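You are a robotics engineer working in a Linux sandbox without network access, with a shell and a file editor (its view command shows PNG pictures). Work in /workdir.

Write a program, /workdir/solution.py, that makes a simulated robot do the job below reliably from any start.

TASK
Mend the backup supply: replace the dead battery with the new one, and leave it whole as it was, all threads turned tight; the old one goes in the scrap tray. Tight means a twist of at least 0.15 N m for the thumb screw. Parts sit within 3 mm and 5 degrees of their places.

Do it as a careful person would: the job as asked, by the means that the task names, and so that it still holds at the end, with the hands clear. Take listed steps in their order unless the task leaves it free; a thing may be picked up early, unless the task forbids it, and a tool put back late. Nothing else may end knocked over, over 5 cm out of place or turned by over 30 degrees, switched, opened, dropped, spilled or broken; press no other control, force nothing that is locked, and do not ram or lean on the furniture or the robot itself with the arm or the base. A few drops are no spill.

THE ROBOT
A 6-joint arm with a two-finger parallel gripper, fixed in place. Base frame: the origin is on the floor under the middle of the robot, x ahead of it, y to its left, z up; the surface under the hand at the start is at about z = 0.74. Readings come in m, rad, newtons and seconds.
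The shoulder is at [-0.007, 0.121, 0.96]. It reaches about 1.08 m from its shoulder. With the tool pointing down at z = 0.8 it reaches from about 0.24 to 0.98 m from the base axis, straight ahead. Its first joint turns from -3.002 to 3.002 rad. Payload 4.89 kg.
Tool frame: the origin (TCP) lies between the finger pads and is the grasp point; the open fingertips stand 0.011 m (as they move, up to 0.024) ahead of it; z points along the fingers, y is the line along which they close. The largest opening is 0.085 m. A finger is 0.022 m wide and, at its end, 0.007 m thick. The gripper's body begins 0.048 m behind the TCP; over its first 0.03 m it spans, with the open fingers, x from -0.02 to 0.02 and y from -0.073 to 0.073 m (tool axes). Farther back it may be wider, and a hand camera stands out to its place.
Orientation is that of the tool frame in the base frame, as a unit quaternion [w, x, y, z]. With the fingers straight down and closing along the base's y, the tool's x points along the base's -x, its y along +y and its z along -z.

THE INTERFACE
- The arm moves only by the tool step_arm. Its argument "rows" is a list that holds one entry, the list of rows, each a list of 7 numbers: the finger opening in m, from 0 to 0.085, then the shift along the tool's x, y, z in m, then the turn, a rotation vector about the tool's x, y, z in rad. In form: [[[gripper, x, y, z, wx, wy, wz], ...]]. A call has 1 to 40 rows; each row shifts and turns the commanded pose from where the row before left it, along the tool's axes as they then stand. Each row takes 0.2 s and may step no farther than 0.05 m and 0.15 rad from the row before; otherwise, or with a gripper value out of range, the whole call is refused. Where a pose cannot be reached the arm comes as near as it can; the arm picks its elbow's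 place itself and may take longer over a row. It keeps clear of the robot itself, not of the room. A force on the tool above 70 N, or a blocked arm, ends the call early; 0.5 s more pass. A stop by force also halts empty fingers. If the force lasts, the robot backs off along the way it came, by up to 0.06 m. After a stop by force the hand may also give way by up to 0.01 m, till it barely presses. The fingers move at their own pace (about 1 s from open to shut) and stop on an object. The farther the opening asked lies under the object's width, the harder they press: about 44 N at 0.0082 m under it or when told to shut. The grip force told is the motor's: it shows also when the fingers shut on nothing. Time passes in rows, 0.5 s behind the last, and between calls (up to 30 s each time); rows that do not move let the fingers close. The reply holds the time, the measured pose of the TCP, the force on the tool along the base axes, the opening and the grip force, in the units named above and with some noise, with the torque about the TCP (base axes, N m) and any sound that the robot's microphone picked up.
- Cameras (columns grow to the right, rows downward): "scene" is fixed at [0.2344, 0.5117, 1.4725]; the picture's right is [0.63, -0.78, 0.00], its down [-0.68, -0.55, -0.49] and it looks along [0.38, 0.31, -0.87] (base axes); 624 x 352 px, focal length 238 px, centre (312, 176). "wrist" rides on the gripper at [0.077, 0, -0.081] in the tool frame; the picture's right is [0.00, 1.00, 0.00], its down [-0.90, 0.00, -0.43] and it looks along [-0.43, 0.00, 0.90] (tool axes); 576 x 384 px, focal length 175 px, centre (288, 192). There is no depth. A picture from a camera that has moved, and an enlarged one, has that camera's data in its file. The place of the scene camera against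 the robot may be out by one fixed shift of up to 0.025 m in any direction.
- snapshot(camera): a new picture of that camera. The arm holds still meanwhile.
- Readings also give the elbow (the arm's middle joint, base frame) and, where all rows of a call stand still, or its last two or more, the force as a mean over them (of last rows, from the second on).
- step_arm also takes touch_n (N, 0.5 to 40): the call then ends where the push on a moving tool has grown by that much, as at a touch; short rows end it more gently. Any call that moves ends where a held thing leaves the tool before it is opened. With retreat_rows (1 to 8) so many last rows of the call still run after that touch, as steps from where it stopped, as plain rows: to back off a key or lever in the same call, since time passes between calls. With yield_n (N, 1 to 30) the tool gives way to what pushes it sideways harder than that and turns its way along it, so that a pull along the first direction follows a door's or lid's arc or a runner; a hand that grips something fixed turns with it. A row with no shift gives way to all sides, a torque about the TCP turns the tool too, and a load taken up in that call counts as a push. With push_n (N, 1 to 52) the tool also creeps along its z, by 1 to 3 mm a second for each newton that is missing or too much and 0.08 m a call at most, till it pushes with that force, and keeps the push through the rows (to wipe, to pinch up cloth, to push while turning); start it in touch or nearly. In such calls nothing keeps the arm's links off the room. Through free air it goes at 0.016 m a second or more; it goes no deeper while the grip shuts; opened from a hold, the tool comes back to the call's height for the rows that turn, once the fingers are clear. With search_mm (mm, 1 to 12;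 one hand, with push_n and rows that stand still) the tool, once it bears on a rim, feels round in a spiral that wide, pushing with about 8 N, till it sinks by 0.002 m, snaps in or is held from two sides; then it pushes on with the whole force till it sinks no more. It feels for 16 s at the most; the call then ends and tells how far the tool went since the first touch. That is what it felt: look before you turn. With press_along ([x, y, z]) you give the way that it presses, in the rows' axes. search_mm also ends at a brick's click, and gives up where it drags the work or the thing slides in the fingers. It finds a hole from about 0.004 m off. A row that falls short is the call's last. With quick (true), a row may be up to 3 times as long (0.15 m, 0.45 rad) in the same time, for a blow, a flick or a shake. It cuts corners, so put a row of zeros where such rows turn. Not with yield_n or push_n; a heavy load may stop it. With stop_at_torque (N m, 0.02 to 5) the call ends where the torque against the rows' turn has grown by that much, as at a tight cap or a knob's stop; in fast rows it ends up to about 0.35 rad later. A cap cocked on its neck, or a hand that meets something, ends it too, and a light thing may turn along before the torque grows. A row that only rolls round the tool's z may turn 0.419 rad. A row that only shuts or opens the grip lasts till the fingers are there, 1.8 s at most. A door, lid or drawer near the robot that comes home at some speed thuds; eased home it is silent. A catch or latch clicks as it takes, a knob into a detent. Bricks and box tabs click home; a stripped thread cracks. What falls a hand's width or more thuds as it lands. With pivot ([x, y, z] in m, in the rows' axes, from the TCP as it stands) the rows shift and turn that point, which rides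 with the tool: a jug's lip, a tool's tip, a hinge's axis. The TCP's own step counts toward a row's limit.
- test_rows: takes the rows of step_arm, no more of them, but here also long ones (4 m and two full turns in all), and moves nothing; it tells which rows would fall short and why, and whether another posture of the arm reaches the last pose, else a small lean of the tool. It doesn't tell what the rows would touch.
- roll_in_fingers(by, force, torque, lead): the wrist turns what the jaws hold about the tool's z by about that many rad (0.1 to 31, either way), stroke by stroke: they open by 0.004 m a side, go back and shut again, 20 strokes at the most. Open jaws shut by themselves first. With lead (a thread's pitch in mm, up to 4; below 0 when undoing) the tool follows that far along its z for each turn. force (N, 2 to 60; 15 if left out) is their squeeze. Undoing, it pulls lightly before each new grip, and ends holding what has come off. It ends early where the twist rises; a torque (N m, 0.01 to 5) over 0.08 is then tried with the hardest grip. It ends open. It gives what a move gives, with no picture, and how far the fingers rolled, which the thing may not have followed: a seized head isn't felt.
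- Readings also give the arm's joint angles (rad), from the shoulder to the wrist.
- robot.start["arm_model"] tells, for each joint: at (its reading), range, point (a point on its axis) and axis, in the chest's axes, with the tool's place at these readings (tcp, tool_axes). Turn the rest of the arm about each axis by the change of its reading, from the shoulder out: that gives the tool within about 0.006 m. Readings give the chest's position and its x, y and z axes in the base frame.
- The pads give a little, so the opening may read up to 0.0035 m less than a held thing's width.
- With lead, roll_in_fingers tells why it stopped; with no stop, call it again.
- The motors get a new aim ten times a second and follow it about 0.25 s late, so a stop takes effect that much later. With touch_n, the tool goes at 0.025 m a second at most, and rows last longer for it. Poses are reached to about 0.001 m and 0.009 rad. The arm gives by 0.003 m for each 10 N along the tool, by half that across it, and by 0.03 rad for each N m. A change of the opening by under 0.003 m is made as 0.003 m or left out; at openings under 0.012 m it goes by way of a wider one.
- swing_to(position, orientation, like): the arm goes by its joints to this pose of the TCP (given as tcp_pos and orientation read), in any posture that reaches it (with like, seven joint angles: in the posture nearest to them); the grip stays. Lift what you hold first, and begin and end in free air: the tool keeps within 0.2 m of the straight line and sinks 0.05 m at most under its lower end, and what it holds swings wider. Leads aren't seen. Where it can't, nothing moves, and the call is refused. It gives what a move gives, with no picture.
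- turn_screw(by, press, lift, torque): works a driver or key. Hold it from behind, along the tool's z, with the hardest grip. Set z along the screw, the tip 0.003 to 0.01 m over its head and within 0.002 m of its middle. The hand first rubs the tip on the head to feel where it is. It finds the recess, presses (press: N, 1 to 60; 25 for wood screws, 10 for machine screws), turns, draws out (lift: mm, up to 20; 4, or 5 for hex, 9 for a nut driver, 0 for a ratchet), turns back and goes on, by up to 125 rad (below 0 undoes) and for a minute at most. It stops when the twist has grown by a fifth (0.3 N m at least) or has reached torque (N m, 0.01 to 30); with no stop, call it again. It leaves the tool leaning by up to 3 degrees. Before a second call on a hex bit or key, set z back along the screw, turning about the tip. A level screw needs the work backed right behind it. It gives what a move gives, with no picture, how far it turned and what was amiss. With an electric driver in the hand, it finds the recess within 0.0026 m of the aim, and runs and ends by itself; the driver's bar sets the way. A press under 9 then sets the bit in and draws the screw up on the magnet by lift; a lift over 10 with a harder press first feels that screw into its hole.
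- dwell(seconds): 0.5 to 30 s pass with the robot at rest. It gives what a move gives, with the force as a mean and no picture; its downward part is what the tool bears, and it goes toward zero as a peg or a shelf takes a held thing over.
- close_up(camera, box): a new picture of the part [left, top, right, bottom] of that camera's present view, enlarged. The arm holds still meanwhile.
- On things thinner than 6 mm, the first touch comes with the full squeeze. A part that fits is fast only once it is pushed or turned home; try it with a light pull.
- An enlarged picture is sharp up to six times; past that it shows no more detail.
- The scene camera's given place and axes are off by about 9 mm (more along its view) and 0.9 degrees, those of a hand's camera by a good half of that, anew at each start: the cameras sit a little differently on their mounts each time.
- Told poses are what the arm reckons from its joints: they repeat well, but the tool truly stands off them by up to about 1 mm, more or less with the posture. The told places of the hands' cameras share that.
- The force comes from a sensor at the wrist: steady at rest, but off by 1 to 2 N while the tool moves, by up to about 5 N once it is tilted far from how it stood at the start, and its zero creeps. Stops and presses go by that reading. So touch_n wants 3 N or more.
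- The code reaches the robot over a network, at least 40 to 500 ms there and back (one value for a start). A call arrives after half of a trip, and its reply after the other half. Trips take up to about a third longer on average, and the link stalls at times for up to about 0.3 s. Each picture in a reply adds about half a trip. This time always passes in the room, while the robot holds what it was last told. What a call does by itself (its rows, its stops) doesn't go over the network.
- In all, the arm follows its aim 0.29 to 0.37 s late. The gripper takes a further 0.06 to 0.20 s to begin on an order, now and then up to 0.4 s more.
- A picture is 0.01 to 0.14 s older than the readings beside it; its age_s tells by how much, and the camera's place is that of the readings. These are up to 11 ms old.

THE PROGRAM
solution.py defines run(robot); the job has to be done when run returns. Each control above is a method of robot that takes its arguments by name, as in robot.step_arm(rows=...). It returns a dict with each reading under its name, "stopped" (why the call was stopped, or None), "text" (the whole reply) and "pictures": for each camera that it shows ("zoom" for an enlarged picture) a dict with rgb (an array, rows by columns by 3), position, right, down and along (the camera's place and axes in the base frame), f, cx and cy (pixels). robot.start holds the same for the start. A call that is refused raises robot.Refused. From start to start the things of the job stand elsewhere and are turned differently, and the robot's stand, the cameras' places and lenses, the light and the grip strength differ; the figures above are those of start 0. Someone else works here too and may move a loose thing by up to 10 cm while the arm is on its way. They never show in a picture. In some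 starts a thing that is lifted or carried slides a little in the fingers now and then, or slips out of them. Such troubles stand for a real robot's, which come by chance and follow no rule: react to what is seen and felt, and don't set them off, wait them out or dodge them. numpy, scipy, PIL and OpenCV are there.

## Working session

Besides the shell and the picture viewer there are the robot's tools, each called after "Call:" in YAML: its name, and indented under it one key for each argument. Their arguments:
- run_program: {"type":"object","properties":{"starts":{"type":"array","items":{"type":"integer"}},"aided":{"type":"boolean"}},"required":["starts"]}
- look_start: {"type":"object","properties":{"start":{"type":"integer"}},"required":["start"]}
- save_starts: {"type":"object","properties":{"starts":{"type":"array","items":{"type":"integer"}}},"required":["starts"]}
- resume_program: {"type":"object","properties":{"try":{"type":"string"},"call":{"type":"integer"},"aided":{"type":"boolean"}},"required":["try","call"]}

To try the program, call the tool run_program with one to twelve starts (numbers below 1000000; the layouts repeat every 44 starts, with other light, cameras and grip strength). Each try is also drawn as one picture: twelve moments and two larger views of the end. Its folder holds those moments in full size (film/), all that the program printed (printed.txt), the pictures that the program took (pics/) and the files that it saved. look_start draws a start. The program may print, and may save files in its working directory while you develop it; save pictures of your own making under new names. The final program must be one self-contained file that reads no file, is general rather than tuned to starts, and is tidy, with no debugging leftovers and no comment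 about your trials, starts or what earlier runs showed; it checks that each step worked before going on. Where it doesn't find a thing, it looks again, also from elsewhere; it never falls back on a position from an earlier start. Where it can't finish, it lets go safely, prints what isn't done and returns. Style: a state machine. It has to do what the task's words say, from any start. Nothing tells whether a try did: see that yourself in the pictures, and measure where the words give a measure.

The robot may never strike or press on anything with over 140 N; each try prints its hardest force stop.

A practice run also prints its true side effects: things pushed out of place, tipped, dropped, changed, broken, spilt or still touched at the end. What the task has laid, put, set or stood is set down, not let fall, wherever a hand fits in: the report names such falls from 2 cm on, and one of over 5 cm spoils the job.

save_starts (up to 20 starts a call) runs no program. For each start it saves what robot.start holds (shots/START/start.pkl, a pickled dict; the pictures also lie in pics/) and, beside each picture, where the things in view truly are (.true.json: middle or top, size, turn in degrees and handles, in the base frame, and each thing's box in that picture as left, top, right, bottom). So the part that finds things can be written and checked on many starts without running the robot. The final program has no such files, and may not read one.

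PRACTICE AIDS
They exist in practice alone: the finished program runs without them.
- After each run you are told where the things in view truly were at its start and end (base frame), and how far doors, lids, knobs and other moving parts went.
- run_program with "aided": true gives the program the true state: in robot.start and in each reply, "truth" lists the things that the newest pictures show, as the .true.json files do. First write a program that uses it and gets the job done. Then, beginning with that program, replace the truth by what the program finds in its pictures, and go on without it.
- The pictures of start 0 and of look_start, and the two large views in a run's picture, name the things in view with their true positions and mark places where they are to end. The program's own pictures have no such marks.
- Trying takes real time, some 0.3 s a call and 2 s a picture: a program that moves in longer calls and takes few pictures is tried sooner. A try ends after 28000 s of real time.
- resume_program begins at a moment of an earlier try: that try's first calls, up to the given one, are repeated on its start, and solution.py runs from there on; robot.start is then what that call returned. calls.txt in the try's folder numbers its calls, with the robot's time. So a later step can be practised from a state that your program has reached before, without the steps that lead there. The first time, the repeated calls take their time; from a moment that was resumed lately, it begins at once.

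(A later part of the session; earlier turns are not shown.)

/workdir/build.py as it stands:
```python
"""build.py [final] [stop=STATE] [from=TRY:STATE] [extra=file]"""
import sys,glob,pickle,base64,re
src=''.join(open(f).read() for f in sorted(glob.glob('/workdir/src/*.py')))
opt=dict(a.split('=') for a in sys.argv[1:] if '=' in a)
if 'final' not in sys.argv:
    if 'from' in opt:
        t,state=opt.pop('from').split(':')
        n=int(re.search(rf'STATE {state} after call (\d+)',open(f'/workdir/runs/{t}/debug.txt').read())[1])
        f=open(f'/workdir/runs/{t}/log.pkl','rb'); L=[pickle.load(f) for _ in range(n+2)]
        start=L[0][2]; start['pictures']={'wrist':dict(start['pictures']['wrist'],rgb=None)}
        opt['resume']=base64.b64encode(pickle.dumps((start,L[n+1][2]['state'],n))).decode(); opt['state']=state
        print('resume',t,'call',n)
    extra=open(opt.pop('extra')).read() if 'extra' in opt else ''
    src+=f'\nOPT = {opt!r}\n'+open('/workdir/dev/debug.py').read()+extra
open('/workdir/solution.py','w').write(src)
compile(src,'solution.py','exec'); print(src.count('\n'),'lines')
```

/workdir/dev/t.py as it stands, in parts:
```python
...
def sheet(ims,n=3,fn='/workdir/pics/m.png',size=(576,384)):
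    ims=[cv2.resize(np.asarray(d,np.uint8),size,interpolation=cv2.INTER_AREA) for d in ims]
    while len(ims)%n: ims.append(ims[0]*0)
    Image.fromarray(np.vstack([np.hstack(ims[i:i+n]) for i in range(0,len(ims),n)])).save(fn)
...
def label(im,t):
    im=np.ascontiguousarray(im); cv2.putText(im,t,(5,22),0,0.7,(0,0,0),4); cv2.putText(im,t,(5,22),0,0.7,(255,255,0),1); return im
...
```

```bash
cd /workdir; awk '/STATE REMOVE_COVER/,/STATE REMOVE_CLAMP/' runs/029_start106/debug.txt | cut -c1-165 | head -48; echo; grep -B3 -A14 SETBACK runs/029_start102/debug.txt | cut -c1-165;  for r in runs/029*; do echo $r $(grep "^SEE" $r/debug.txt | grep " x1 " | sed 's/SEE \([0-9]*\) .* q=\([0-9.]*\) .*/\2@\1/' | sort | head -4); done
```

```text
STATE REMOVE_COVER after call 37
  38 step12 t=266.4 (-242.7 107.5 159.5) y-89.9 u(-2.9 1.2) F(0.4 0.3 0) gap=85.1/0.1
SEE 39 scrap tray x1 q=0.93 (-245 79.6 15.2) y0.0 u(0 0) d(0 -0.4 0.2) a(0 0 0) 0.9s TRUE (-245.1 79.5 15.1) yaw 0.0 tilt 0
PLAN cover grip (0 0 51.8) y0.0 u(0 0) open 34 goal (-220 -65 25) y0.0 u(0 0) 0.2s
  40 step17 t=273.4 (-0.9 -0.3 140.7) y-0.0 u(-0.6 -0.4) F(-0.4 0.1 0.2) gap=34.0/0.1
SEE 41 cover x1 q=0.83 (-0.3 0.1 57.1) y0.1 u(0 0) d(0.1 0.2 0.1) a(0 0 0) 0.7s TRUE (0.3 -0.4 65.1) yaw 0.0 tilt 0
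  42 step12T5 t=278.0 (-0.2 -0.3 108.4) y0.5 u(0.4 -0.2) F(0.3 0.1 0.5) gap=34.0/0.0
  43 step3 t=280.2 (-0.2 -0.3 108.4) y0.5 u(0.4 -0.2) F(0.1 0.1 0.7) gap=15.9/37.9
  44 step9T12 t=282.7 (0.4 0.1 121.8) y0.5 u(0.4 -0.2) F(-0.1 0.1 -0.3) gap=1.9/0.0 stopped in row 9: the held thing left the tool; the commanded pose is now the mea
  45 step11T12 t=285.9 (0.1 0 132) y0.5 u(0.4 -0.2) F(-0.4 0.1 -0.1) gap=1.9/0.1
SETBACK the cover is not in the fingers as it was
  46 dwel t=287.7 (0.1 0 131.9) y0.5 u(0.4 -0.2) F(-0.4 0.1 -0.1) gap=1.9/0.1
  47 step3 t=289.7 (0.1 0 131.9) y0.5 u(0.4 -0.2) F(-0.3 -0.1 0) gap=34.0/0.2
  48 step4 t=291.5 (0 -0.4 164.1) y0.5 u(0.4 -0.2) F(0.8 0.4 -0.2) gap=34.0/0.0
  49 step17 t=296.7 (-0.1 29.9 154.8) y-90.1 u(0.2 -0.4) F(-0.4 0.2 0.1) gap=85.1/0.0
SEE 50 backup supply x1 q=0.10 (-6.5 1.3 0.4) y-0.5 u(0 -0.2) d(-6.1 1.5 0.4) a(-0.1 0 -0.6) 1.4s TRUE (0.3 -0.4 39.1) yaw 0.0 tilt 0
  51 step8 t=301.3 (-39.4 -24.9 202.7) y-90.1 u(-27.3 0.3 -96.2) F(0.6 0.6 0.4) gap=85.1/0.1
  53 step8 t=304.4 (40.3 24.7 202.8) y-90.0 u(0 0) F(0.1 0.8 0.5) gap=85.1/0.0
SEE 54 backup supply x2 q=0.18 (-10.4 4.8 -6.7) y-0.0 u(0.3 5.4) d(-9.9 4.9 -6.7) a(3.1 -0.2 -0.1) 1.5s TRUE (0.3 -0.4 39.1) yaw 0.0 tilt 0
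STATE REMOVE_COVER after call 54
  55 step13 t=311.1 (-242.9 106.7 159.4) y-90.2 u(-3.2 1) F(0.1 0.5 -0.1) gap=85.1/0.0
SEE 56 scrap tray x1 q=0.90 (-245.1 79.8 15.2) y0.0 u(0 0) d(-0.1 0.2 0) a(0 0 0) 0.6s TRUE (-245.1 79.5 15.1) yaw 0.0 tilt 0
  57 step12 t=315.7 (-39 -24.8 202.7) y-89.9 u(-27.4 0 -96.2) F(0.3 1.1 0.8) gap=85.1/0.0
  59 step8 t=319.0 (40.9 24.9 202.8) y-89.9 u(0 0) F(-0.1 0.5 0.6) gap=85.1/0.0
SEE 60 cover x2 q=0.92 (0.1 0.2 57.1) y0.0 u(-0.1 0.4) d(0.1 0.1 -23.5) a(0.1 0 -0.4) 1.7s TRUE (0.3 -0.4 65.1) yaw 0.0 tilt 0
  61 step8 t=323.8 (-39.4 -12.6 211.8) y-89.9 u(-27.4 -0.2 -96.2) F(1.1 0.7 0.2) gap=85.1/0.0
  63 step8 t=327.0 (41 30.5 208.7) y-89.9 u(-0.2 0.4) F(0.1 0.2 0.1) gap=85.1/0.0
SEE 64 cover x2 q=0.90 (0.1 0.3 57.3) y0.0 u(0 0.1) d(0 0.1 0.2) a(-0.2 0 0) 1.6s TRUE (0.3 -0.4 65.1) yaw 0.0 tilt 0
SEE 64 cover x2 q=0.82 (0.1 0.3 57.3) y-180.0 u(0 -0.1) d(0 0.1 0.2) a(-0.2 0 0) 0.9s TRUE (0.3 -0.4 65.1) yaw 0.0 tilt 0
PLAN cover grip (0 0 51.8) y-0.0 u(0 0) open 34 goal (-220 -65 25) y0.0 u(0 0) 0.0s
  65 step17 t=335.4 (0 0.9 140.6) y-0.0 u(-0.1 -0.2) F(0.1 1 0) gap=33.7/0.0
SEE 66 cover x1 q=0.88 (-0.1 0.1 57.3) y0.0 u(0 0) d(-0.2 -0.2 0) a(0 0 0) 0.9s TRUE (0.3 -0.4 65.1) yaw 0.0 tilt 0
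  67 step12T5 t=340.1 (0.1 1 108.7) y-0.0 u(-0.1 -0.2) F(0.6 0.6 0) gap=33.7/0.0
  68 step3 t=342.4 (0.1 0.7 108.8) y-0.0 u(0 0) F(0.8 -0.8 0.7) gap=15.9/38.0
  69 step9T12 t=345.2 (-0.1 0.8 122.4) y-0.0 u(-0.1 -0.2) F(0.6 0.2 -1.8) gap=15.9/37.9
SEE 70 cover x1 q=0.88 (-0.3 0.8 71.1) y-0.0 u(-0.7 -0.5) d(-0.1 -0.1 0.2) a(-0.4 0.3 0) 0.6s TRUE (0.3 1 78.1) yaw 0.0 tilt 0
  71 step18 t=351.0 (-220.6 -0.1 120.4) y0.3 u(0.3 -0.8) F(0 -0.3 -1.7) gap=15.9/37.8
  72 step2 t=352.3 (-220.5 -0.3 122) y0.3 u(0.3 -0.8) F(0 0.4 -1.4) gap=15.9/37.7
  73 step9 t=355.1 (-220.3 -65.1 91.1) y-0.2 u(1 -0.8) F(-0.1 0.3 -1.6) gap=15.9/37.4
SEE 74 cover x1 q=0.83 (-219.5 -64.7 33.3) y-0.3 u(1 1.5) d(0.5 0 -6.5) a(0.8 -0.4 0) 0.6s TRUE (-218.9 -65.4 41.1) yaw 0.0 tilt 1
  75 step2 t=357.6 (-220 -65 98.2) y-0.2 u(0.4 0.5) F(0.1 0.1 -1.9) gap=15.9/37.5
  76 step4T5 t=359.4 (-220.3 -64.9 86.6) y-0.2 u(0.4 0.5) F(0.1 0.8 -0.9) gap=15.9/37.7
  77 step13T7 t=362.2 (-220 -65.1 83.2) y-0.0 u(-0.4 0.2) F(0.5 0.5 0) gap=15.9/38.0 stopped in row 9: the force on the tool changed by as much as was asked; the com
  78 step3 t=364.2 (-219.9 -64 83) y-0.0 u(-0.4 0.2) F(-0.3 0 0.4) gap=34.4/0.1
  79 step4 t=366.0 (-220 -64.2 114.9) y-0.0 u(-0.4 0.2) F(0.4 0.6 0.1) gap=34.4/0.0
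SEE 80 cover x1 q=0.86 (-220.1 -65 25.1) y-0.2 u(-0.1 0.8) d(-0.1 0.3 -0.3) a(0.2 -0.1 -0.1) 0.5s TRUE (-218.9 -65.4 32.1) yaw 0.0 tilt 0
  81 step17 t=371.5 (0.4 30.6 155) y-89.7 u(0.6 0.2) F(0.1 0.5 0.1) gap=85.1/0.0
  82 step2 t=372.9 (0.3 29.8 155.2) y-89.7 u(0.6 0.2) F(0 0.6 -0.1) gap=85.1/0.0

  123 step9T30 t=424.0 (285.9 44.2 70.5) y158.1 u(0.4 0.2) F(-0.8 1.1 -5.7) gap=42.8/36.6
SEE 124 new battery x1 q=0.81 (288.3 43 39.4) y-21.7 u(-0.2 0.1) d(-0.4 -0.2 -0.2) a(0 0.2 0.1) 0.8s TRUE (288.2 43.1 41) yaw -22.0 tilt 0
  125 step19 t=427.0 (177.8 25.7 85.6) y166.9 u(-0.2 0.5) F(-1.1 0.8 0) gap=29.1/0.0 stopped in row 9: the held thing left the tool; the commanded pose is now the me
SETBACK the hand did not get where it should: stopped in row 9: the held thing left the tool; the commanded pose is now the measured one
  126 dwel t=428.6 (177.7 25.7 85.6) y166.9 u(-0.2 0.5) F(-0.7 0.7 -0.1) gap=29.1/0.1
  127 step3 t=430.5 (177.7 25.7 85.6) y166.9 u(-0.2 0.5) F(-0.9 0.9 -0.1) gap=61.3/0.0
  128 step4 t=432.0 (177.6 25.5 117.7) y166.9 u(-0.2 0.5) F(-0.8 0.8 -0.2) gap=61.3/0.0
  129 step18 t=436.7 (-0.6 29.6 154.6) y-90.2 u(-0.4 -0.2) F(-0.5 1.1 -0.3) gap=85.1/0.1
SEE 130 backup supply x1 q=0.90 (-0.1 -0.5 0.9) y0.2 u(0.1 0) d(0 -0.2 0.9) a(0 0 0) 0.6s TRUE (0.4 -0.3 38) yaw 0.0 tilt 0
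STATE FIT_BATTERY after call 130
  131 step9 t=440.0 (140.2 0.1 203) y-90.0 u(-27.4 0 -96.2) F(-1.7 0 0.3) gap=85.1/0.1
  133 step8 t=442.4 (220.1 49.9 203.3) y-89.9 u(0 0) F(-1.3 0.6 0.2) gap=85.1/0.1
SEE 134 new battery x2 q=0.79 (214.6 36.1 26.7) y-4.4 u(0.8 0.7) d(34.2 11.3 -27.8) a(0.1 -0.3 8.6) 1.2s TRUE (214.7 35.9 28) yaw -4.0 tilt 0
  135 step7 t=445.9 (174.7 41.2 148.5) y-90.1 u(-27.4 0 -96.2) F(-1.1 -0.1 0.5) gap=85.1/0.0
  137 step8 t=448.3 (254.1 73.9 142.2) y-89.9 u(-0.1 0.2) F(-1.6 0.9 0) gap=85.1/0.1
SEE 138 new battery x2 q=0.89 (214.3 36 26.7) y-4.3 u(0.2 0.2) d(-0.3 -0.1 0) a(-0.3 0.4 0.1) 1.7s TRUE (214.7 35.9 28) yaw -4.0 tilt 0
SEE 138 new battery x2 q=0.36 (214.3 36 26.6) y175.8 u(0.1 -0.3) d(-0.3 -0.1 -0.2) a(-0.2 0.5 0.2) 1.0s TRUE (214.7 35.9 28) yaw -4.0 tilt 0
SEE 138 new battery x2 q=0.91 (214.3 36 26.5) y-4.2 u(0 -0.4) d(-0.3 -0.1 -0.2) a(-0.1 0.5 0.1) 0.7s TRUE (214.7 35.9 28) yaw -4.0 tilt 0
runs/029_start100 0.71@126 0.76@132 0.76@72 0.77@157
runs/029_start101 0.71@99 0.75@134 0.77@206 0.78@70
runs/029_start102 0.65@146 0.72@67 0.76@152 0.76@191
runs/029_start103 0.68@70 0.72@180 0.76@229 0.80@40
runs/029_start104 0.75@167 0.75@180 0.75@208 0.76@158
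runs/029_start105 0.76@132 0.76@161 0.77@39 0.77@71
runs/029_start106 0.10@50 0.71@175 0.73@181 0.75@157
runs/029_start107 0.66@171 0.67@160 0.68@73 0.72@56
runs/029_start132 0.65@57 0.69@179 0.78@72 0.79@122
runs/029_start133 0.68@100 0.69@126 0.69@203 0.71@46
runs/029_start134 0.72@160 0.73@74 0.76@72 0.78@129
runs/029_start135 0.76@107 0.78@70 0.80@156 0.81@68
```

```bash
cd /workdir && python build.py final && cp solution.py dev/final_v1.py && tail -5 solution.py
```

```text
1726 lines
        return ""


def run(robot):
    Job(robot).run()
```

Call:
run_program:
  starts: [20,21,22,23,24,25,26,27,28,29,30,31]

```text
start 20: the program ran to its end; ended at 778 s after 211 calls; force stops 0; side effects: none; picture: runs/030_start20/film.png
truly, at the start (base frame, m): new battery middle [0.801, 0.325, 0.781], turned -22.0 degrees; supply cover middle [0.566, 0.53, 0.816], turned -45.0 degrees; thumb screw middle [0.516, 0.58, 0.835], turned -45.0 degrees; ups scrap top [0.449, 0.76, 0.756], turned -45.0 degrees
truly, at the end (base frame, m): supply cover middle [0.566, 0.531, 0.817], turned -45.0 degrees; thumb screw middle [0.516, 0.58, 0.835], turned -21.0 degrees; dead battery middle [0.45, 0.76, 0.785], turned -45.0 degrees; ups scrap top [0.449, 0.76, 0.756], turned -45.0 degrees; backup supply unit middle [0.566, 0.53, 0.791], turned -45.0 degrees; grey job board middle [0.573, 0.537, 0.746], turned -45.0 degrees; scrap tray middle [0.449, 0.76, 0.767], turned -45.0 degrees; backup supply leaflet middle [0.79, 0.712, 0.873], turned -46.0 degrees
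The supply is mended.

start 21: the program ran to its end; ended at 807 s after 216 calls; force stops 0; side effects: none; picture: runs/030_start21/film.png
truly, at the start (base frame, m): new battery middle [0.794, 0.286, 0.781], turned -48.0 degrees; supply cover middle [0.53, 0.495, 0.816], turned -45.0 degrees; thumb screw middle [0.481, 0.544, 0.835], turned -45.0 degrees; ups scrap top [0.414, 0.725, 0.756], turned -45.0 degrees
truly, at the end (base frame, m): supply cover middle [0.531, 0.495, 0.817], turned -45.0 degrees; thumb screw middle [0.481, 0.545, 0.835], turned -17.0 degrees; dead battery middle [0.414, 0.725, 0.785], turned -45.0 degrees; ups scrap top [0.414, 0.725, 0.756], turned -45.0 degrees; backup supply unit middle [0.53, 0.495, 0.791], turned -45.0 degrees; grey job board middle [0.538, 0.502, 0.746], turned -45.0 degrees; scrap tray middle [0.414, 0.725, 0.767], turned -45.0 degrees; backup supply leaflet middle [0.752, 0.675, 0.873], turned -45.0 degrees
The supply is mended.

start 22: the program ran to its end; ended at 734 s after 212 calls; force stops 0; side effects: none; picture: runs/030_start22/film.png
truly, at the start (base frame, m): new battery middle [0.752, 0.286, 0.781], turned -178.0 degrees; supply cover middle [0.53, 0.495, 0.816], turned -45.0 degrees; thumb screw middle [0.481, 0.544, 0.835], turned -45.0 degrees; ups scrap top [0.414, 0.725, 0.756], turned -45.0 degrees; backup supply unit middle [0.53, 0.495, 0.791], turned -45.0 degrees; grey job board middle [0.537, 0.502, 0.746], turned -45.0 degrees
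truly, at the end (base frame, m): supply cover middle [0.531, 0.494, 0.817], turned -45.0 degrees; thumb screw middle [0.481, 0.545, 0.835], turned -13.0 degrees; dead battery middle [0.414, 0.725, 0.785], turned -45.0 degrees; ups scrap top [0.414, 0.725, 0.756], turned -45.0 degrees; backup supply unit middle [0.53, 0.495, 0.791], turned -45.0 degrees; grey job board middle [0.538, 0.502, 0.746], turned -45.0 degrees; scrap tray middle [0.414, 0.725, 0.767], turned -45.0 degrees; backup supply leaflet middle [0.727, 0.712, 0.873], turned -44.0 degrees
The supply is mended.

start 23: the program ran to its end; ended at 773 s after 212 calls; force stops 0; side effects: none; picture: runs/030_start23/film.png
truly, at the start (base frame, m): new battery middle [0.672, 0.458, 0.781], turned -177.0 degrees; supply cover middle [0.424, 0.53, 0.816], turned -45.0 degrees; thumb screw middle [0.375, 0.58, 0.835], turned -45.0 degrees; ups scrap top [0.308, 0.76, 0.756], turned -45.0 degrees
truly, at the end (base frame, m): supply cover middle [0.424, 0.53, 0.817], turned -45.0 degrees; thumb screw middle [0.375, 0.58, 0.835], turned 15.0 degrees; dead battery middle [0.309, 0.76, 0.785], turned -45.0 degrees; ups scrap top [0.308, 0.76, 0.756], turned -45.0 degrees; backup supply unit middle [0.424, 0.53, 0.791], turned -45.0 degrees; grey job board middle [0.431, 0.537, 0.746], turned -45.0 degrees; scrap tray middle [0.308, 0.76, 0.767], turned -45.0 degrees; backup supply leaflet middle [0.62, 0.74, 0.873], turned -45.0 degrees
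The supply is mended.

start 24: the program ran to its end; ended at 765 s after 215 calls; force stops 0; side effects: none; picture: runs/030_start24/film.png
truly, at the start (base frame, m): new battery middle [0.825, 0.38, 0.781], turned -11.0 degrees; supply cover middle [0.636, 0.53, 0.816], turned -45.0 degrees; thumb screw middle [0.587, 0.58, 0.835], turned -45.0 degrees; ups scrap top [0.52, 0.76, 0.756], turned -45.0 degrees
truly, at the end (base frame, m): supply cover middle [0.636, 0.531, 0.817], turned -45.0 degrees; thumb screw middle [0.587, 0.58, 0.835], turned -54.0 degrees; dead battery middle [0.521, 0.76, 0.785], turned -45.0 degrees; ups scrap top [0.52, 0.76, 0.756], turned -45.0 degrees; backup supply unit middle [0.636, 0.53, 0.791], turned -45.0 degrees; grey job board middle [0.644, 0.537, 0.746], turned -45.0 degrees; scrap tray middle [0.52, 0.76, 0.767], turned -45.0 degrees; backup supply leaflet middle [0.853, 0.733, 0.873], turned -45.0 degrees
The supply is mended.

start 25: the program ran to its end; ended at 808 s after 223 calls; force stops 0; side effects: none; picture: runs/030_start25/film.png
truly, at the start (base frame, m): new battery middle [0.815, 0.455, 0.781], turned -39.0 degrees; supply cover middle [0.566, 0.601, 0.816], turned -45.0 degrees; thumb screw middle [0.516, 0.651, 0.835], turned -45.0 degrees; ups scrap top [0.449, 0.831, 0.756], turned -45.0 degrees
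truly, at the end (base frame, m): supply cover middle [0.566, 0.601, 0.817], turned -45.0 degrees; thumb screw middle [0.516, 0.651, 0.835], turned -16.0 degrees; dead battery middle [0.432, 0.814, 0.785], turned -45.0 degrees; backup supply unit middle [0.566, 0.601, 0.791], turned -45.0 degrees; grey job board middle [0.573, 0.608, 0.746], turned -45.0 degrees; scrap tray middle [0.449, 0.831, 0.767], turned -45.0 degrees; backup supply leaflet middle [0.771, 0.816, 0.873], turned -44.0 degrees
The supply is mended.

start 26: the program ran to its end; ended at 793 s after 216 calls; force stops 0; side effects: none; picture: runs/030_start26/film.png
truly, at the start (base frame, m): new battery middle [0.73, 0.31, 0.781], turned -50.0 degrees; supply cover middle [0.53, 0.424, 0.816], turned -45.0 degrees; thumb screw middle [0.481, 0.474, 0.835], turned -45.0 degrees; ups scrap top [0.414, 0.654, 0.756], turned -45.0 degrees; backup supply unit middle [0.53, 0.424, 0.791], turned -45.0 degrees; grey job board middle [0.537, 0.431, 0.746], turned -45.0 degrees
truly, at the end (base frame, m): supply cover middle [0.53, 0.424, 0.817], turned -45.0 degrees; thumb screw middle [0.481, 0.474, 0.835], turned -46.0 degrees; dead battery middle [0.414, 0.654, 0.785], turned -45.0 degrees; ups scrap top [0.414, 0.654, 0.756], turned -45.0 degrees; backup supply unit middle [0.53, 0.424, 0.791], turned -45.0 degrees; grey job board middle [0.537, 0.431, 0.746], turned -45.0 degrees; scrap tray middle [0.414, 0.654, 0.767], turned -45.0 degrees; backup supply leaflet middle [0.733, 0.639, 0.873], turned -44.0 degrees
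The supply is mended.

start 27: the program ran to its end; ended at 774 s after 212 calls; force stops 0; side effects: none; picture: runs/030_start27/film.png
truly, at the start (base frame, m): new battery middle [0.806, 0.425, 0.781], turned 153.0 degrees; supply cover middle [0.495, 0.531, 0.816], turned -45.0 degrees; thumb screw middle [0.445, 0.58, 0.835], turned -45.0 degrees; ups scrap top [0.378, 0.76, 0.756], turned -45.0 degrees; blue staff t-shirt middle [0.843, 0.185, 0.784], its own corners (two of the hem, then the upper outer ends) [[0.782, 0.113, 0.743], [0.837, 0.205, 0.742], [0.877, 0.037, 0.752], [0.752, 0.179, 0.741]], the middle of its top edge [0.943, 0.24, 0.745], 12% lying open
truly, at the end (base frame, m): supply cover middle [0.495, 0.53, 0.817], turned -45.0 degrees; thumb screw middle [0.445, 0.58, 0.835], turned -15.0 degrees; dead battery middle [0.379, 0.761, 0.785], turned -45.0 degrees; ups scrap top [0.378, 0.76, 0.756], turned -45.0 degrees; backup supply unit middle [0.495, 0.53, 0.791], turned -45.0 degrees; grey job board middle [0.502, 0.538, 0.746], turned -45.0 degrees; scrap tray middle [0.378, 0.76, 0.767], turned -45.0 degrees; backup supply leaflet middle [0.712, 0.737, 0.873], turned -45.0 degrees
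The supply is mended.

start 28: the program ran to its end; ended at 756 s after 215 calls; force stops 0; side effects: none; picture: runs/030_start28/film.png
truly, at the start (base frame, m): new battery middle [0.726, 0.521, 0.781], turned -98.0 degrees; supply cover middle [0.495, 0.672, 0.816], turned -45.0 degrees; thumb screw middle [0.445, 0.721, 0.835], turned -45.0 degrees; ups scrap top [0.378, 0.902, 0.756], turned -45.0 degrees
truly, at the end (base frame, m): supply cover middle [0.495, 0.672, 0.817], turned -45.0 degrees; thumb screw middle [0.445, 0.721, 0.835], turned 17.0 degrees; dead battery middle [0.361, 0.885, 0.785], turned 135.0 degrees; backup supply unit middle [0.495, 0.672, 0.791], turned -45.0 degrees; grey job board middle [0.502, 0.679, 0.746], turned -45.0 degrees; scrap tray middle [0.378, 0.902, 0.767], turned -45.0 degrees; backup supply leaflet middle [0.696, 0.873, 0.873], turned -45.0 degrees
The supply is mended.

start 29: the program ran to its end; ended at 899 s after 238 calls; force stops 0; side effects: none; picture: runs/030_start29/film.png
truly, at the start (base frame, m): new battery middle [0.858, 0.417, 0.781], turned 93.0 degrees; supply cover middle [0.566, 0.53, 0.816], turned -45.0 degrees; thumb screw middle [0.516, 0.58, 0.835], turned -45.0 degrees; ups scrap top [0.449, 0.76, 0.756], turned -45.0 degrees; backup supply unit middle [0.566, 0.53, 0.791], turned -45.0 degrees; grey job board middle [0.573, 0.537, 0.746], turned -45.0 degrees
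truly, at the end (base frame, m): supply cover middle [0.565, 0.53, 0.817], turned -45.0 degrees; thumb screw middle [0.516, 0.58, 0.835], turned -129.0 degrees; dead battery middle [0.449, 0.76, 0.785], turned -45.0 degrees; ups scrap top [0.449, 0.76, 0.756], turned -45.0 degrees; backup supply unit middle [0.565, 0.53, 0.791], turned -45.0 degrees; grey job board middle [0.573, 0.537, 0.746], turned -45.0 degrees; scrap tray middle [0.449, 0.76, 0.767], turned -45.0 degrees; backup supply leaflet middle [0.758, 0.746, 0.873], turned -43.0 degrees
Setback while trying to set the thumb screw on its thread: the grip is wrong at the thumb screw.
The supply is mended.

start 30: the program ran to its end; ended at 3163 s after 778 calls; force stops 0; side effects: none; picture: runs/030_start30/film.png
truly, at the start (base frame, m): new battery middle [0.851, 0.404, 0.781], turned -2.0 degrees; supply cover middle [0.566, 0.53, 0.816], turned -45.0 degrees; thumb screw middle [0.516, 0.58, 0.835], turned -45.0 degrees; ups scrap top [0.449, 0.76, 0.756], turned -45.0 degrees
truly, at the end (base frame, m): supply cover middle [0.566, 0.531, 0.817], turned -45.0 degrees; dead battery middle [0.451, 0.761, 0.785], turned -45.0 degrees; blue staff t-shirt middle [0.922, 0.18, 0.78], its own corners (two of the hem, then the upper outer ends) [[0.853, 0.113, 0.742], [0.908, 0.206, 0.742], [0.951, 0.037, 0.753], [0.822, 0.178, 0.741]], the middle of its top edge [1.014, 0.24, 0.745], 12% lying open
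Setback while trying to take the cover off: the hand did not get where it should: stopped in row 14: the held thing left the tool; the commanded pose is now the measured one.
Setback while trying to take the cover off: the hand did not get where it should: stopped in row 9: the held thing left the tool; the commanded pose is now the measured one.
Not done: take the cover off; see that the thumb screw is safe; take the clamp off; take the terminal link off; put the dead battery in the scrap tray; put the new battery in; push the terminal link home; push the clamp home; put the cover on; set the thumb screw on its thread; tighten the thumb screw; check the finished work.

start 31: the program ran to its end; ended at 849 s after 235 calls; force stops 0; side effects: none; picture: runs/030_start31/film.png
truly, at the start (base frame, m): new battery middle [0.741, 0.488, 0.781], turned -74.0 degrees; supply cover middle [0.46, 0.636, 0.816], turned -45.0 degrees; thumb screw middle [0.41, 0.686, 0.835], turned -45.0 degrees; ups scrap top [0.343, 0.866, 0.756], turned -45.0 degrees; backup supply unit middle [0.46, 0.636, 0.791], turned -45.0 degrees
truly, at the end (base frame, m): supply cover middle [0.46, 0.637, 0.817], turned -45.0 degrees; thumb screw middle [0.41, 0.686, 0.835], turned 18.0 degrees; dead battery middle [0.327, 0.85, 0.785], turned -45.0 degrees; ups scrap top [0.343, 0.866, 0.756], turned -45.0 degrees; backup supply unit middle [0.46, 0.636, 0.791], turned -45.0 degrees; grey job board middle [0.467, 0.644, 0.746], turned -45.0 degrees; scrap tray middle [0.343, 0.866, 0.767], turned -45.0 degrees; backup supply leaflet middle [0.691, 0.818, 0.873], turned -45.0 degrees
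Setback while trying to put the new battery in: the hand did not get where it should: stopped in row 9: the held thing left the tool; the commanded pose is now the measured one.
The supply is mended.
```

View /workdir/runs/030_start30/film.png

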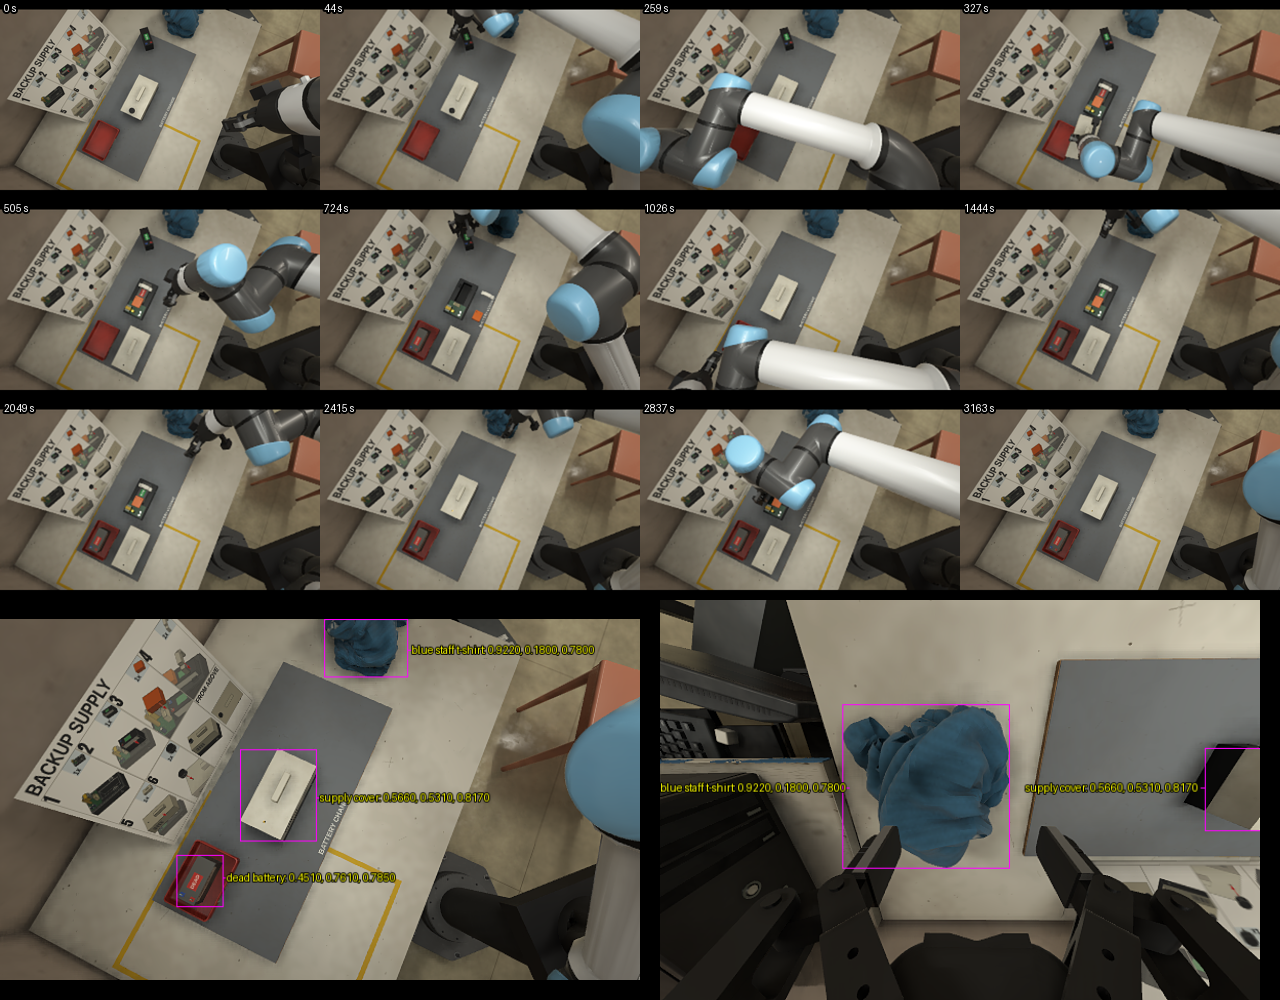

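```bash
cd /workdir && ls runs/030_start30/pics | grep png | head -50 | tr '\n' ' '; python build.py cap=900
```

```text
000_scene.png 000_wrist.png 003_wrist.png 005_zoom.png 008_zoom.png 010_zoom.png 013_zoom.png 015_zoom.png 018_zoom.png 020_zoom.png 023_zoom.png 026_zoom.png 028_zoom.png 031_zoom.png 048_zoom.png 052_zoom.png 054_zoom.png 060_zoom.png 067_zoom.png 069_zoom.png 071_zoom.png 073_zoom.png 076_zoom.png 078_zoom.png 080_zoom.png 086_zoom.png 089_zoom.png 095_zoom.png 097_zoom.png 099_zoom.png 101_zoom.png 103_zoom.png 106_zoom.png 108_zoom.png 110_zoom.png 112_zoom.png 114_zoom.png 116_zoom.png 119_zoom.png 121_zoom.png 123_zoom.png 125_zoom.png 128_zoom.png 130_zoom.png 133_zoom.png 135_zoom.png 138_zoom.png 140_zoom.png 142_zoom.png 145_zoom.png 1810 lines
```

Call:
run_program:
  starts: [29,30]
  aided: true

```text
start 29: the program ran to its end; ended at 844 s after 213 calls; force stops 0; side effects: none; picture: runs/031_start29/film.png
truly, at the start (base frame, m): new battery middle [0.858, 0.417, 0.781], turned 93.0 degrees; supply cover middle [0.566, 0.53, 0.816], turned -45.0 degrees; thumb screw middle [0.516, 0.58, 0.835], turned -45.0 degrees; ups scrap top [0.449, 0.76, 0.756], turned -45.0 degrees; backup supply unit middle [0.566, 0.53, 0.791], turned -45.0 degrees; grey job board middle [0.573, 0.537, 0.746], turned -45.0 degrees
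truly, at the end (base frame, m): supply cover middle [0.566, 0.531, 0.817], turned -45.0 degrees; thumb screw middle [0.516, 0.58, 0.835], turned -20.0 degrees; dead battery middle [0.449, 0.76, 0.785], turned -45.0 degrees; ups scrap top [0.449, 0.76, 0.756], turned -45.0 degrees; backup supply unit middle [0.566, 0.53, 0.791], turned -45.0 degrees; grey job board middle [0.573, 0.537, 0.746], turned -45.0 degrees; scrap tray middle [0.449, 0.76, 0.767], turned -45.0 degrees; backup supply leaflet middle [0.758, 0.746, 0.873], turned -43.0 degrees
The supply is mended.

start 30: the program ran to its end; ended at 901 s after 311 calls; force stops 0; side effects: ups screw is still touched; picture: runs/031_start30/film.png
truly, at the start (base frame, m): new battery middle [0.851, 0.404, 0.781], turned -2.0 degrees; supply cover middle [0.566, 0.53, 0.816], turned -45.0 degrees; thumb screw middle [0.516, 0.58, 0.835], turned -45.0 degrees; ups scrap top [0.449, 0.76, 0.756], turned -45.0 degrees
truly, at the end (base frame, m): supply cover middle [0.566, 0.53, 0.817], turned -45.0 degrees; thumb screw middle [0.517, 0.586, 0.856], turned 30.0 degrees; dead battery middle [0.45, 0.761, 0.785], turned -45.0 degrees; backup supply unit middle [0.566, 0.53, 0.791], turned -45.0 degrees; grey job board middle [0.573, 0.537, 0.746], turned -45.0 degrees; scrap tray middle [0.449, 0.76, 0.767], turned -45.0 degrees; backup supply leaflet middle [0.767, 0.732, 0.873], turned -45.0 degrees
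Setback while trying to set the thumb screw on its thread: the grip is wrong at the thumb screw.
Setback while trying to set the thumb screw on its thread: the thumb screw has slid towards the fingertips.
Setback while trying to set the thumb screw on its thread: the thumb screw has slid towards the fingertips.
Setback while trying to set the thumb screw on its thread: the thumb screw has slid towards the fingertips.
Setback while trying to set the thumb screw on its thread: the thumb screw has slid towards the fingertips.
TIME CAP
```

```bash
cd /workdir && cat > dev/pp.py <<'E'
"""pp.py RUN from to [n] : sheet of the saved pictures"""
exec(open('/workdir/dev/t.py').read())
run,a,b=sys.argv[1],int(sys.argv[2]),int(sys.argv[3]); n=int(sys.argv[4]) if len(sys.argv)>4 else 4
fs=[f for f in sorted(glob.glob(f'/workdir/runs/{run}/pics/*.png')) if a<=int(f.split('/')[-1].split('_')[0])<=b]
sheet([label(np.array(Image.open(f).convert('RGB')),f.split('/')[-1][:3]) for f in fs],n,size=(1800//n,1200//n))
E
python dev/pp.py 030_start30 60 125 5; awk '/STATE FIT_COVER/,0' runs/031_start30/debug.txt | cut -c1-170 | head -90
```

```text
STATE FIT_COVER after call 167
PLAN cover grip (0 0 51.8) y-0.0 u(0 0) open 34 goal (0.1 -0.1 57) y-0.1 u(0 0) 0.0s
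  168 step17 t=549.8 (-220.3 -64.9 109.4) y-0.2 u(-0.2 0.5) F(0.7 -1 -0.6) gap=34.8/0.2
  169 step2 t=551.0 (-220.3 -64.9 109.4) y-0.2 u(-0.2 0.5) F(0.6 -0.8 -0.7) gap=34.8/0.1
  170 step2 t=552.3 (-220.6 -65 108.5) y-0.2 u(0.3 -0.3) F(-0.4 -1.5 -0.2) gap=34.8/0.1
SEE 171 cover x1 q=0.63 (-220.3 -64.3 24.9) y-0.2 u(0 0) d(0.1 -0.2 -0.1) a(0 0 0) 0.6s TRUE (-219.7 -64.8 32) yaw 0.0 tilt 0
  172 step12T5 t=556.5 (-220.3 -64.9 77.1) y-0.2 u(0.2 -0.1) F(0.3 -0.6 1) gap=34.8/0.0
  173 step3 t=558.5 (-220.2 -65 77.3) y-0.2 u(0.2 -0.1) F(1.3 -1.2 0.8) gap=16.0/31.4
  174 step9T12 t=561.1 (-220.3 -65.3 90.8) y-0.2 u(0.2 -0.1) F(0.1 -0.9 -2.1) gap=16.0/30.7
SEE 175 cover x1 q=0.90 (-220.3 -64.5 38.3) y-0.2 u(0 0.6) d(0 0.8 -0.2) a(0.3 0 0) 0.9s TRUE (-219.7 -64.8 46) yaw 0.0 tilt 0
  176 step9 t=565.0 (-220.5 -0.1 121.6) y-0.2 u(0.4 0.5) F(0.1 -0.8 -2.1) gap=16.0/31.1
  177 step2 t=566.2 (-220.3 -0.1 123.2) y-0.2 u(0.4 0.5) F(0 -1.1 -2.7) gap=16.0/31.1
  178 step18 t=570.7 (0.3 -0.2 128.4) y-0.2 u(0.4 0.5) F(0.3 -1 -1.3) gap=16.0/30.4
SEE 179 cover x1 q=0.95 (0.2 0.4 76.2) y-0.2 u(0.2 -1) d(-0.1 0 0.3) a(-0.6 0 0) 0.8s TRUE (0.9 -1.1 84) yaw 0.0 tilt 1
  180 step2 t=573.0 (0.3 -0.3 128.2) y0.3 u(0.1 -0.3) F(-0.4 -0.5 -1.5) gap=16.0/30.4
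  181 step3T5 t=574.5 (0.2 -0.2 122.3) y-0.2 u(0.3 -0.3) F(0.1 -0.1 -2.9) gap=16.0/30.9
  182 step18T10 t=578.3 (0.4 -0.3 109.1) y-0.1 u(0.1 -0.3) F(-0.1 -0.8 1) gap=16.0/30.7 stopped in row 16: the force on the tool changed by as much as was asked; the comm
  183 step3 t=580.2 (0.4 -0.3 109.2) y-0.1 u(0.1 -0.3) F(-0.6 -0.3 0.5) gap=34.4/0.1
  184 step4 t=581.9 (0.2 -0.6 140.9) y-0.1 u(0.1 -0.3) F(0.2 -0.5 -0.9) gap=34.4/0.0
SEE 185 cover x1 q=0.90 (0.3 0.4 56.8) y-0.1 u(0 -0.8) d(0.1 -0.2 -0.1) a(-0.3 -0.1 0) 0.6s TRUE (1.6 -0.4 65) yaw 0.0 tilt 0
  186 step17 t=587.8 (0.8 30.1 209.6) y-89.8 u(0 0.4) F(0.1 -0.8 -0.9) gap=85.1/0.1
SEE 187 cover x1 q=0.93 (0.3 0.4 56.9) y-0.1 u(0 0) d(0.2 0.5 -0.1) a(0 0 0) 0.7s TRUE (1.6 -0.4 65) yaw 0.0 tilt 0
STATE FIT_SCREW after call 187
  188 step8 t=591.3 (-69.3 44.4 175.4) y-89.8 u(-0.1 -0.3) F(-0.1 -0.9 -0.6) gap=85.1/0.0
SEE 189 thumb screw x1 q=0.75 (-73.9 8.3 96.7) y11.2 u(2.9 -2.4) d(-4.2 7.7 5.7) a(-1.2 -1.8 11.3) 0.6s TRUE (-71.9 5.3 87) yaw 82.0 tilt 39
PLAN thumb screw grip (0 0 18.5) y0.0 u(0 0) open 42 goal (-69.7 0.6 94.5) y-0.1 u(0 0) 2.3s
  190 step18 t=599.6 (-74.3 8.6 147.8) y11.0 u(0.5 -0.6) F(-0.1 -0.1 -0.2) gap=42.0/0.0
SEE 191 thumb screw x1 q=0.47 (-71.6 10.7 96.7) y16.3 u(0 0) d(2.3 2.4 0) a(0 0 5.1) 0.6s TRUE (-71.9 5.3 87) yaw 82.0 tilt 39
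  192 step2 t=601.8 (-71.8 10.5 147.6) y16.3 u(-0.7 -0.2) F(-0.9 -0.8 0) gap=42.0/0.2
  193 step12T5 t=605.0 (-71.9 10.1 116) y16.3 u(0.3 -0.3) F(-0.4 -1.1 -0.7) gap=42.0/0.0
  194 step2 t=606.2 (-71.9 10 116.1) y16.3 u(0.3 -0.3) F(-0.2 -1.1 -0.6) gap=42.0/0.0
  195 step2 t=607.5 (-72.1 10.8 115.2) y16.3 u(0.3 -0.3) F(0 -1 0) gap=42.0/0.1
  196 step3 t=609.6 (-72.3 11.1 116.7) y16.3 u(-0.1 0.2) F(0.6 -0.1 2.8) gap=16.3/19.3
SETBACK the grip is wrong at the thumb screw
  197 step3 t=611.4 (-71.4 11 115.4) y16.3 u(-0.1 0.2) F(-0.7 -1 -0.5) gap=42.4/0.0
  198 step4 t=613.1 (-71.5 10.9 147.1) y16.3 u(-0.1 0.2) F(-0.2 -0.8 -0.6) gap=42.4/0.0
  199 step19 t=618.3 (0.9 30.7 208.6) y-90.0 u(-0.1 0.2) F(-0.1 -0.3 -1.4) gap=85.1/0.0
SEE 200 cover x1 q=0.91 (0.6 -0.3 57) y0.1 u(0 0) d(0.3 -0.7 0) a(0 0 0.3) 0.6s TRUE (0.9 -1.1 65) yaw 0.0 tilt 0
STATE FIT_SCREW after call 200
  201 step9 t=621.9 (-110.9 -14.5 203.3) y-90.1 u(-27.3 0.1 -96.2) F(0.1 0.6 -0.6) gap=85.1/0.1
  203 step8 t=624.7 (-30.8 35.7 202.6) y-90.0 u(0 -0.4) F(-1 -0.8 0.1) gap=85.1/0.1
SEE 204 thumb screw x2 q=0.35 (-74.7 8.6 85.9) y25.1 u(-5.5 -25.8) d(-3.1 -2.1 -10.8) a(-15.1 -2.4 9.2) 1.1s TRUE (-72.6 3.2 90) yaw 74.0 tilt 54
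SEE 204 thumb screw x2 q=0.46 (-74.9 10.1 90.8) y-11.4 u(0.6 -0.3) d(-5.5 10.5 -3.7) a(-0.2 -0.3 -11.5) 0.4s TRUE (-72.6 3.2 90) yaw 74.0 tilt 54
  205 step8 t=629.0 (-114.4 29.5 184.2) y-90.0 u(-27.9 0.2 -96) F(0.6 -0.6 -1.2) gap=85.1/0.1
  207 step8 t=631.7 (-34.2 54.4 174.8) y-90.0 u(-0.1 0.2) F(0.1 -0.1 -0.8) gap=85.1/0.1
SEE 208 thumb screw x2 q=0.41 (-76.3 11.9 89.2) y-2.1 u(-10.9 14.2) d(-1.4 1.8 -1.6) a(9.1 5.6 8.8) 1.3s TRUE (-72.6 3.2 90) yaw 74.0 tilt 54
SEE 208 thumb screw x2 q=0.33 (-74.9 10.2 93.3) y174.3 u(6.3 -3.9) d(0 0.1 2.5) a(3 3.5 5.6) 0.5s TRUE (-72.6 3.2 90) yaw 74.0 tilt 54
SEE 208 thumb screw x2 q=0.29 (-75.3 7.9 88) y-30.0 u(18.4 25.1 -95) d(-0.4 -2.2 -2.8) a(-17.3 -4.4 -19.9) 0.6s TRUE (-72.6 3.2 90) yaw 74.0 tilt 54
SEE 208 thumb screw x2 q=0.30 (-72 8.7 90.1) y169.5 u(23.5 36 -90.3) d(2.9 -1.4 -0.7) a(24.1 9.3 -1.7) 0.6s TRUE (-72.6 3.2 90) yaw 74.0 tilt 54
  209 step8 t=638.7 (-114.4 29.3 187.8) y-89.9 u(-27.4 0 -96.2) F(0.1 -0.7 -0.7) gap=85.1/0.0
  211 step8 t=641.4 (-34 53.7 178.5) y-89.9 u(0.1 -0.2) F(0.2 -0.8 -0.2) gap=85.1/0.1
SEE 212 thumb screw x2 q=0.66 (-74.7 9.6 94.8) y-80.3 u(81.5 7.3 57.5) d(0 -0.2 0.1) a(2.2 -5.6 -2.7) 1.4s TRUE (-72.6 3.2 90) yaw 74.0 tilt 54
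SEE 212 thumb screw x2 q=0.67 (-74.7 9.6 94.8) y99.8 u(-81.5 -7.2 57.5) d(0 -0.2 0) a(2.2 -5.6 -2.6) 0.5s TRUE (-72.6 3.2 90) yaw 74.0 tilt 54
SEE 212 thumb screw x2 q=0.50 (-74.7 10 95.2) y-76.8 u(81.6 -4.6 -57.6) d(-0.1 0.2 0.4) a(1.8 -4.1 -1.4) 0.7s TRUE (-72.6 3.2 90) yaw 74.0 tilt 54
SEE 212 thumb screw x2 q=0.53 (-74.9 10.1 94.8) y109.2 u(-81.6 -0.3 -57.8) d(-0.2 0.2 0.1) a(1.1 -1.4 0.6) 0.6s TRUE (-72.6 3.2 90) yaw 74.0 tilt 54
  213 step8 t=668.0 (-113.8 29 188.5) y-89.9 u(-27.4 -0.2 -96.2) F(0.5 -0.9 -1.1) gap=85.1/0.0
  215 step8 t=670.8 (-33.5 53.4 178.8) y-89.8 u(0 0) F(-0.6 0.1 0.2) gap=85.1/0.1
SEE 216 thumb screw x2 q=0.68 (-74.7 9.4 95.4) y-146.5 u(32.4 75.3 57.4) d(-0.1 -0.2 0.3) a(3.5 -0.7 -0.1) 1.4s TRUE (-72.6 3.2 90) yaw 74.0 tilt 54
SEE 216 thumb screw x2 q=0.71 (-74.7 9.5 95.2) y15.5 u(10.1 -81.3 57.4) d(-0.1 -0.2 0.1) a(11.7 -24.6 -16.9) 0.5s TRUE (-72.6 3.2 90) yaw 74.0 tilt 54
SEE 216 thumb screw x2 q=0.53 (-74.8 9.8 95.5) y-150.2 u(25.9 -77.5 -57.7) d(-0.2 0.2 0.4) a(5 -4.4 -3.5) 0.6s TRUE (-72.6 3.2 90) yaw 74.0 tilt 54
SEE 216 thumb screw x2 q=0.55 (-74.8 9.8 95.5) y32.6 u(-31.1 75.4 -57.9) d(-0.2 0.1 0.5) a(4 -1.2 -1.1) 0.6s TRUE (-72.6 3.2 90) yaw 74.0 tilt 54
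PLAN thumb screw grip (9 0 16.1) y-0.0 u(-50 0 -86.6) open 42 goal (-69.4 -0.4 94.5) y0.1 u(0 0) 1.2s
  217 step9 t=678.9 (-81.6 29.6 140.5) y-71.1 u(42.5 0 -90.5) F(-0.4 -0.5 0.3) gap=42.4/0.1
SEE 218 thumb screw x1 q=0.78 (-74.7 9.5 94.8) y-71.2 u(81.9 0.1 57.4) d(0.1 0 -0.4) a(0 -0.1 -0.1) 0.8s TRUE (-72.6 3.2 90) yaw 74.0 tilt 54
  219 step12T5 t=683.4 (-77.5 17.8 111.9) y-71.1 u(42.4 -0.1 -90.6) F(0.1 -1 0.3) gap=42.4/0.1
  220 step3 t=685.4 (-77.5 17.8 111.8) y-71.1 u(42.4 -0.1 -90.6) F(0.1 -1 0.1) gap=23.6/30.8
  221 step9T30 t=688.0 (-77.6 17.9 125.9) y-71.1 u(42.4 -0.1 -90.6) F(0.1 -0.6 -0.8) gap=23.6/31.2
SEE 222 thumb screw x1 q=0.87 (-75.3 10.4 103.8) y-71.3 u(78.7 -0.9 61.7) d(-0.5 0.8 -5) a(2.7 1.5 -0.8) 0.9s TRUE (-72.6 3.2 104) yaw 75.0 tilt 54
SETBACK the thumb screw has slid towards the fingertips
  223 dwel t=691.0 (-77.5 17.8 125.8) y-71.1 u(42.4 -0.1 -90.6) F(0 -0.6 -0.6) gap=23.6/31.2
  224 step40T6 t=693.9 (-77.4 17.9 112) y-71.1 u(42.4 -0.1 -90.6) F(-0.3 0.3 0.5) gap=23.6/31.2 stopped in row 10: the force on the tool changed by as much as was asked; 
  225 step3 t=695.7 (-77.4 17.9 112) y-71.1 u(42.4 -0.1 -90.6) F(-0.1 0.1 0) gap=41.6/0.1
  226 step4 t=697.3 (-82.3 30.3 140.2) y-71.1 u(42.4 -0.1 -90.6) F(0.3 -1.3 -0.2) gap=41.6/0.1
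  227 step9 t=701.0 (0.8 30.1 209.1) y-89.8 u(0 0.4) F(-0.6 -0.4 -0.5) gap=85.1/0.0
SEE 228 cover x1 q=0.88 (0.6 0 56.9) y0.1 u(0 0) d(0 0.3 -0.1) a(0 0 0) 1.1s TRUE (0.9 -1.1 65) yaw 0.0 tilt 0
STATE FIT_SCREW after call 228
  229 step9 t=705.0 (-113.9 -14.4 202.6) y-90.0 u(-27.4 0 -96.2) F(-0.7 -0.7 -1.2) gap=85.1/0.1
  231 step8 t=707.8 (-33.9 35.4 202.5) y-90.0 u(0 0) F(-0.7 -0.3 -0.3) gap=85.1/0.1
SEE 232 thumb screw x2 q=0.59 (-75.1 9.5 94.8) y-72.8 u(83.6 1.2 54.8) d(0 -0.9 4.9) a(-4.2 -2.7 0.2) 1.1s TRUE (-72.6 3.2 90) yaw 74.0 tilt 54
  233 step8 t=711.7 (-114 28.7 188) y-90.1 u(-27.7 0.6 -96.1) F(-0.3 -0.6 -1.7) gap=85.1/0.0
  235 step8 t=714.5 (-34.2 53.5 179) y-90.0 u(0 -0.4) F(-1.2 -0.9 -0.4) gap=85.1/0.0
SEE 236 thumb screw x2 q=0.74 (-74.9 9.5 94.4) y-63.7 u(81.5 -5.7 57.7) d(0.1 -0.1 -0.4) a(0.6 4.4 3.4) 1.3s TRUE (-72.6 3.2 90) yaw 74.0 tilt 54
SEE 236 thumb screw x2 q=0.73 (-74.9 9.5 94.4) y117.7 u(-81.5 6.8 57.6) d(0.1 0 -0.4) a(0.3 5 4) 0.5s TRUE (-72.6 3.2 90) yaw 74.0 tilt 54
SEE 236 thumb screw x2 q=0.57 (-75.1 9.9 94.5) y-80.2 u(81.2 -7.5 -57.9) d(0 0.4 -0.3) a(3.2 -2.8 -2.4) 0.6s TRUE (-72.6 3.2 90) yaw 74.0 tilt 54
SEE 236 thumb screw x2 q=0.57 (-75 9.8 94.8) y114.9 u(-81.4 -4.7 -57.8) d(0.1 0.3 0) a(0.9 3.9 2.8) 0.6s TRUE (-72.6 3.2 90) yaw 74.0 tilt 54
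PLAN thumb screw grip (9 0 16.1) y0.0 u(-50 0 -86.6) open 42 goal (-69.4 -0.2 94.5) y0.1 u(0 0) 1.2s
  237 step9 t=722.3 (-82.1 30 139.9) y-70.1 u(42.3 0.1 -90.6) F(-0.3 -0.1 0.5) gap=41.6/0.1
SEE 238 thumb screw x1 q=0.78 (-75.2 9.6 94.3) y-71.1 u(81.9 0 57.3) d(-0.3 0.2 0) a(0 0 -1.1) 0.7s TRUE (-72.6 3.2 90) yaw 74.0 tilt 54
  239 step2 t=724.6 (-82 30 139.9) y-71.0 u(42.4 0 -90.6) F(0.1 -0.5 1.2) gap=41.6/0.0
  240 step12T5 t=727.8 (-77.9 17.2 110.8) y-71.0 u(42.4 0 -90.6) F(-0.3 0 0.9) gap=41.6/0.1
```

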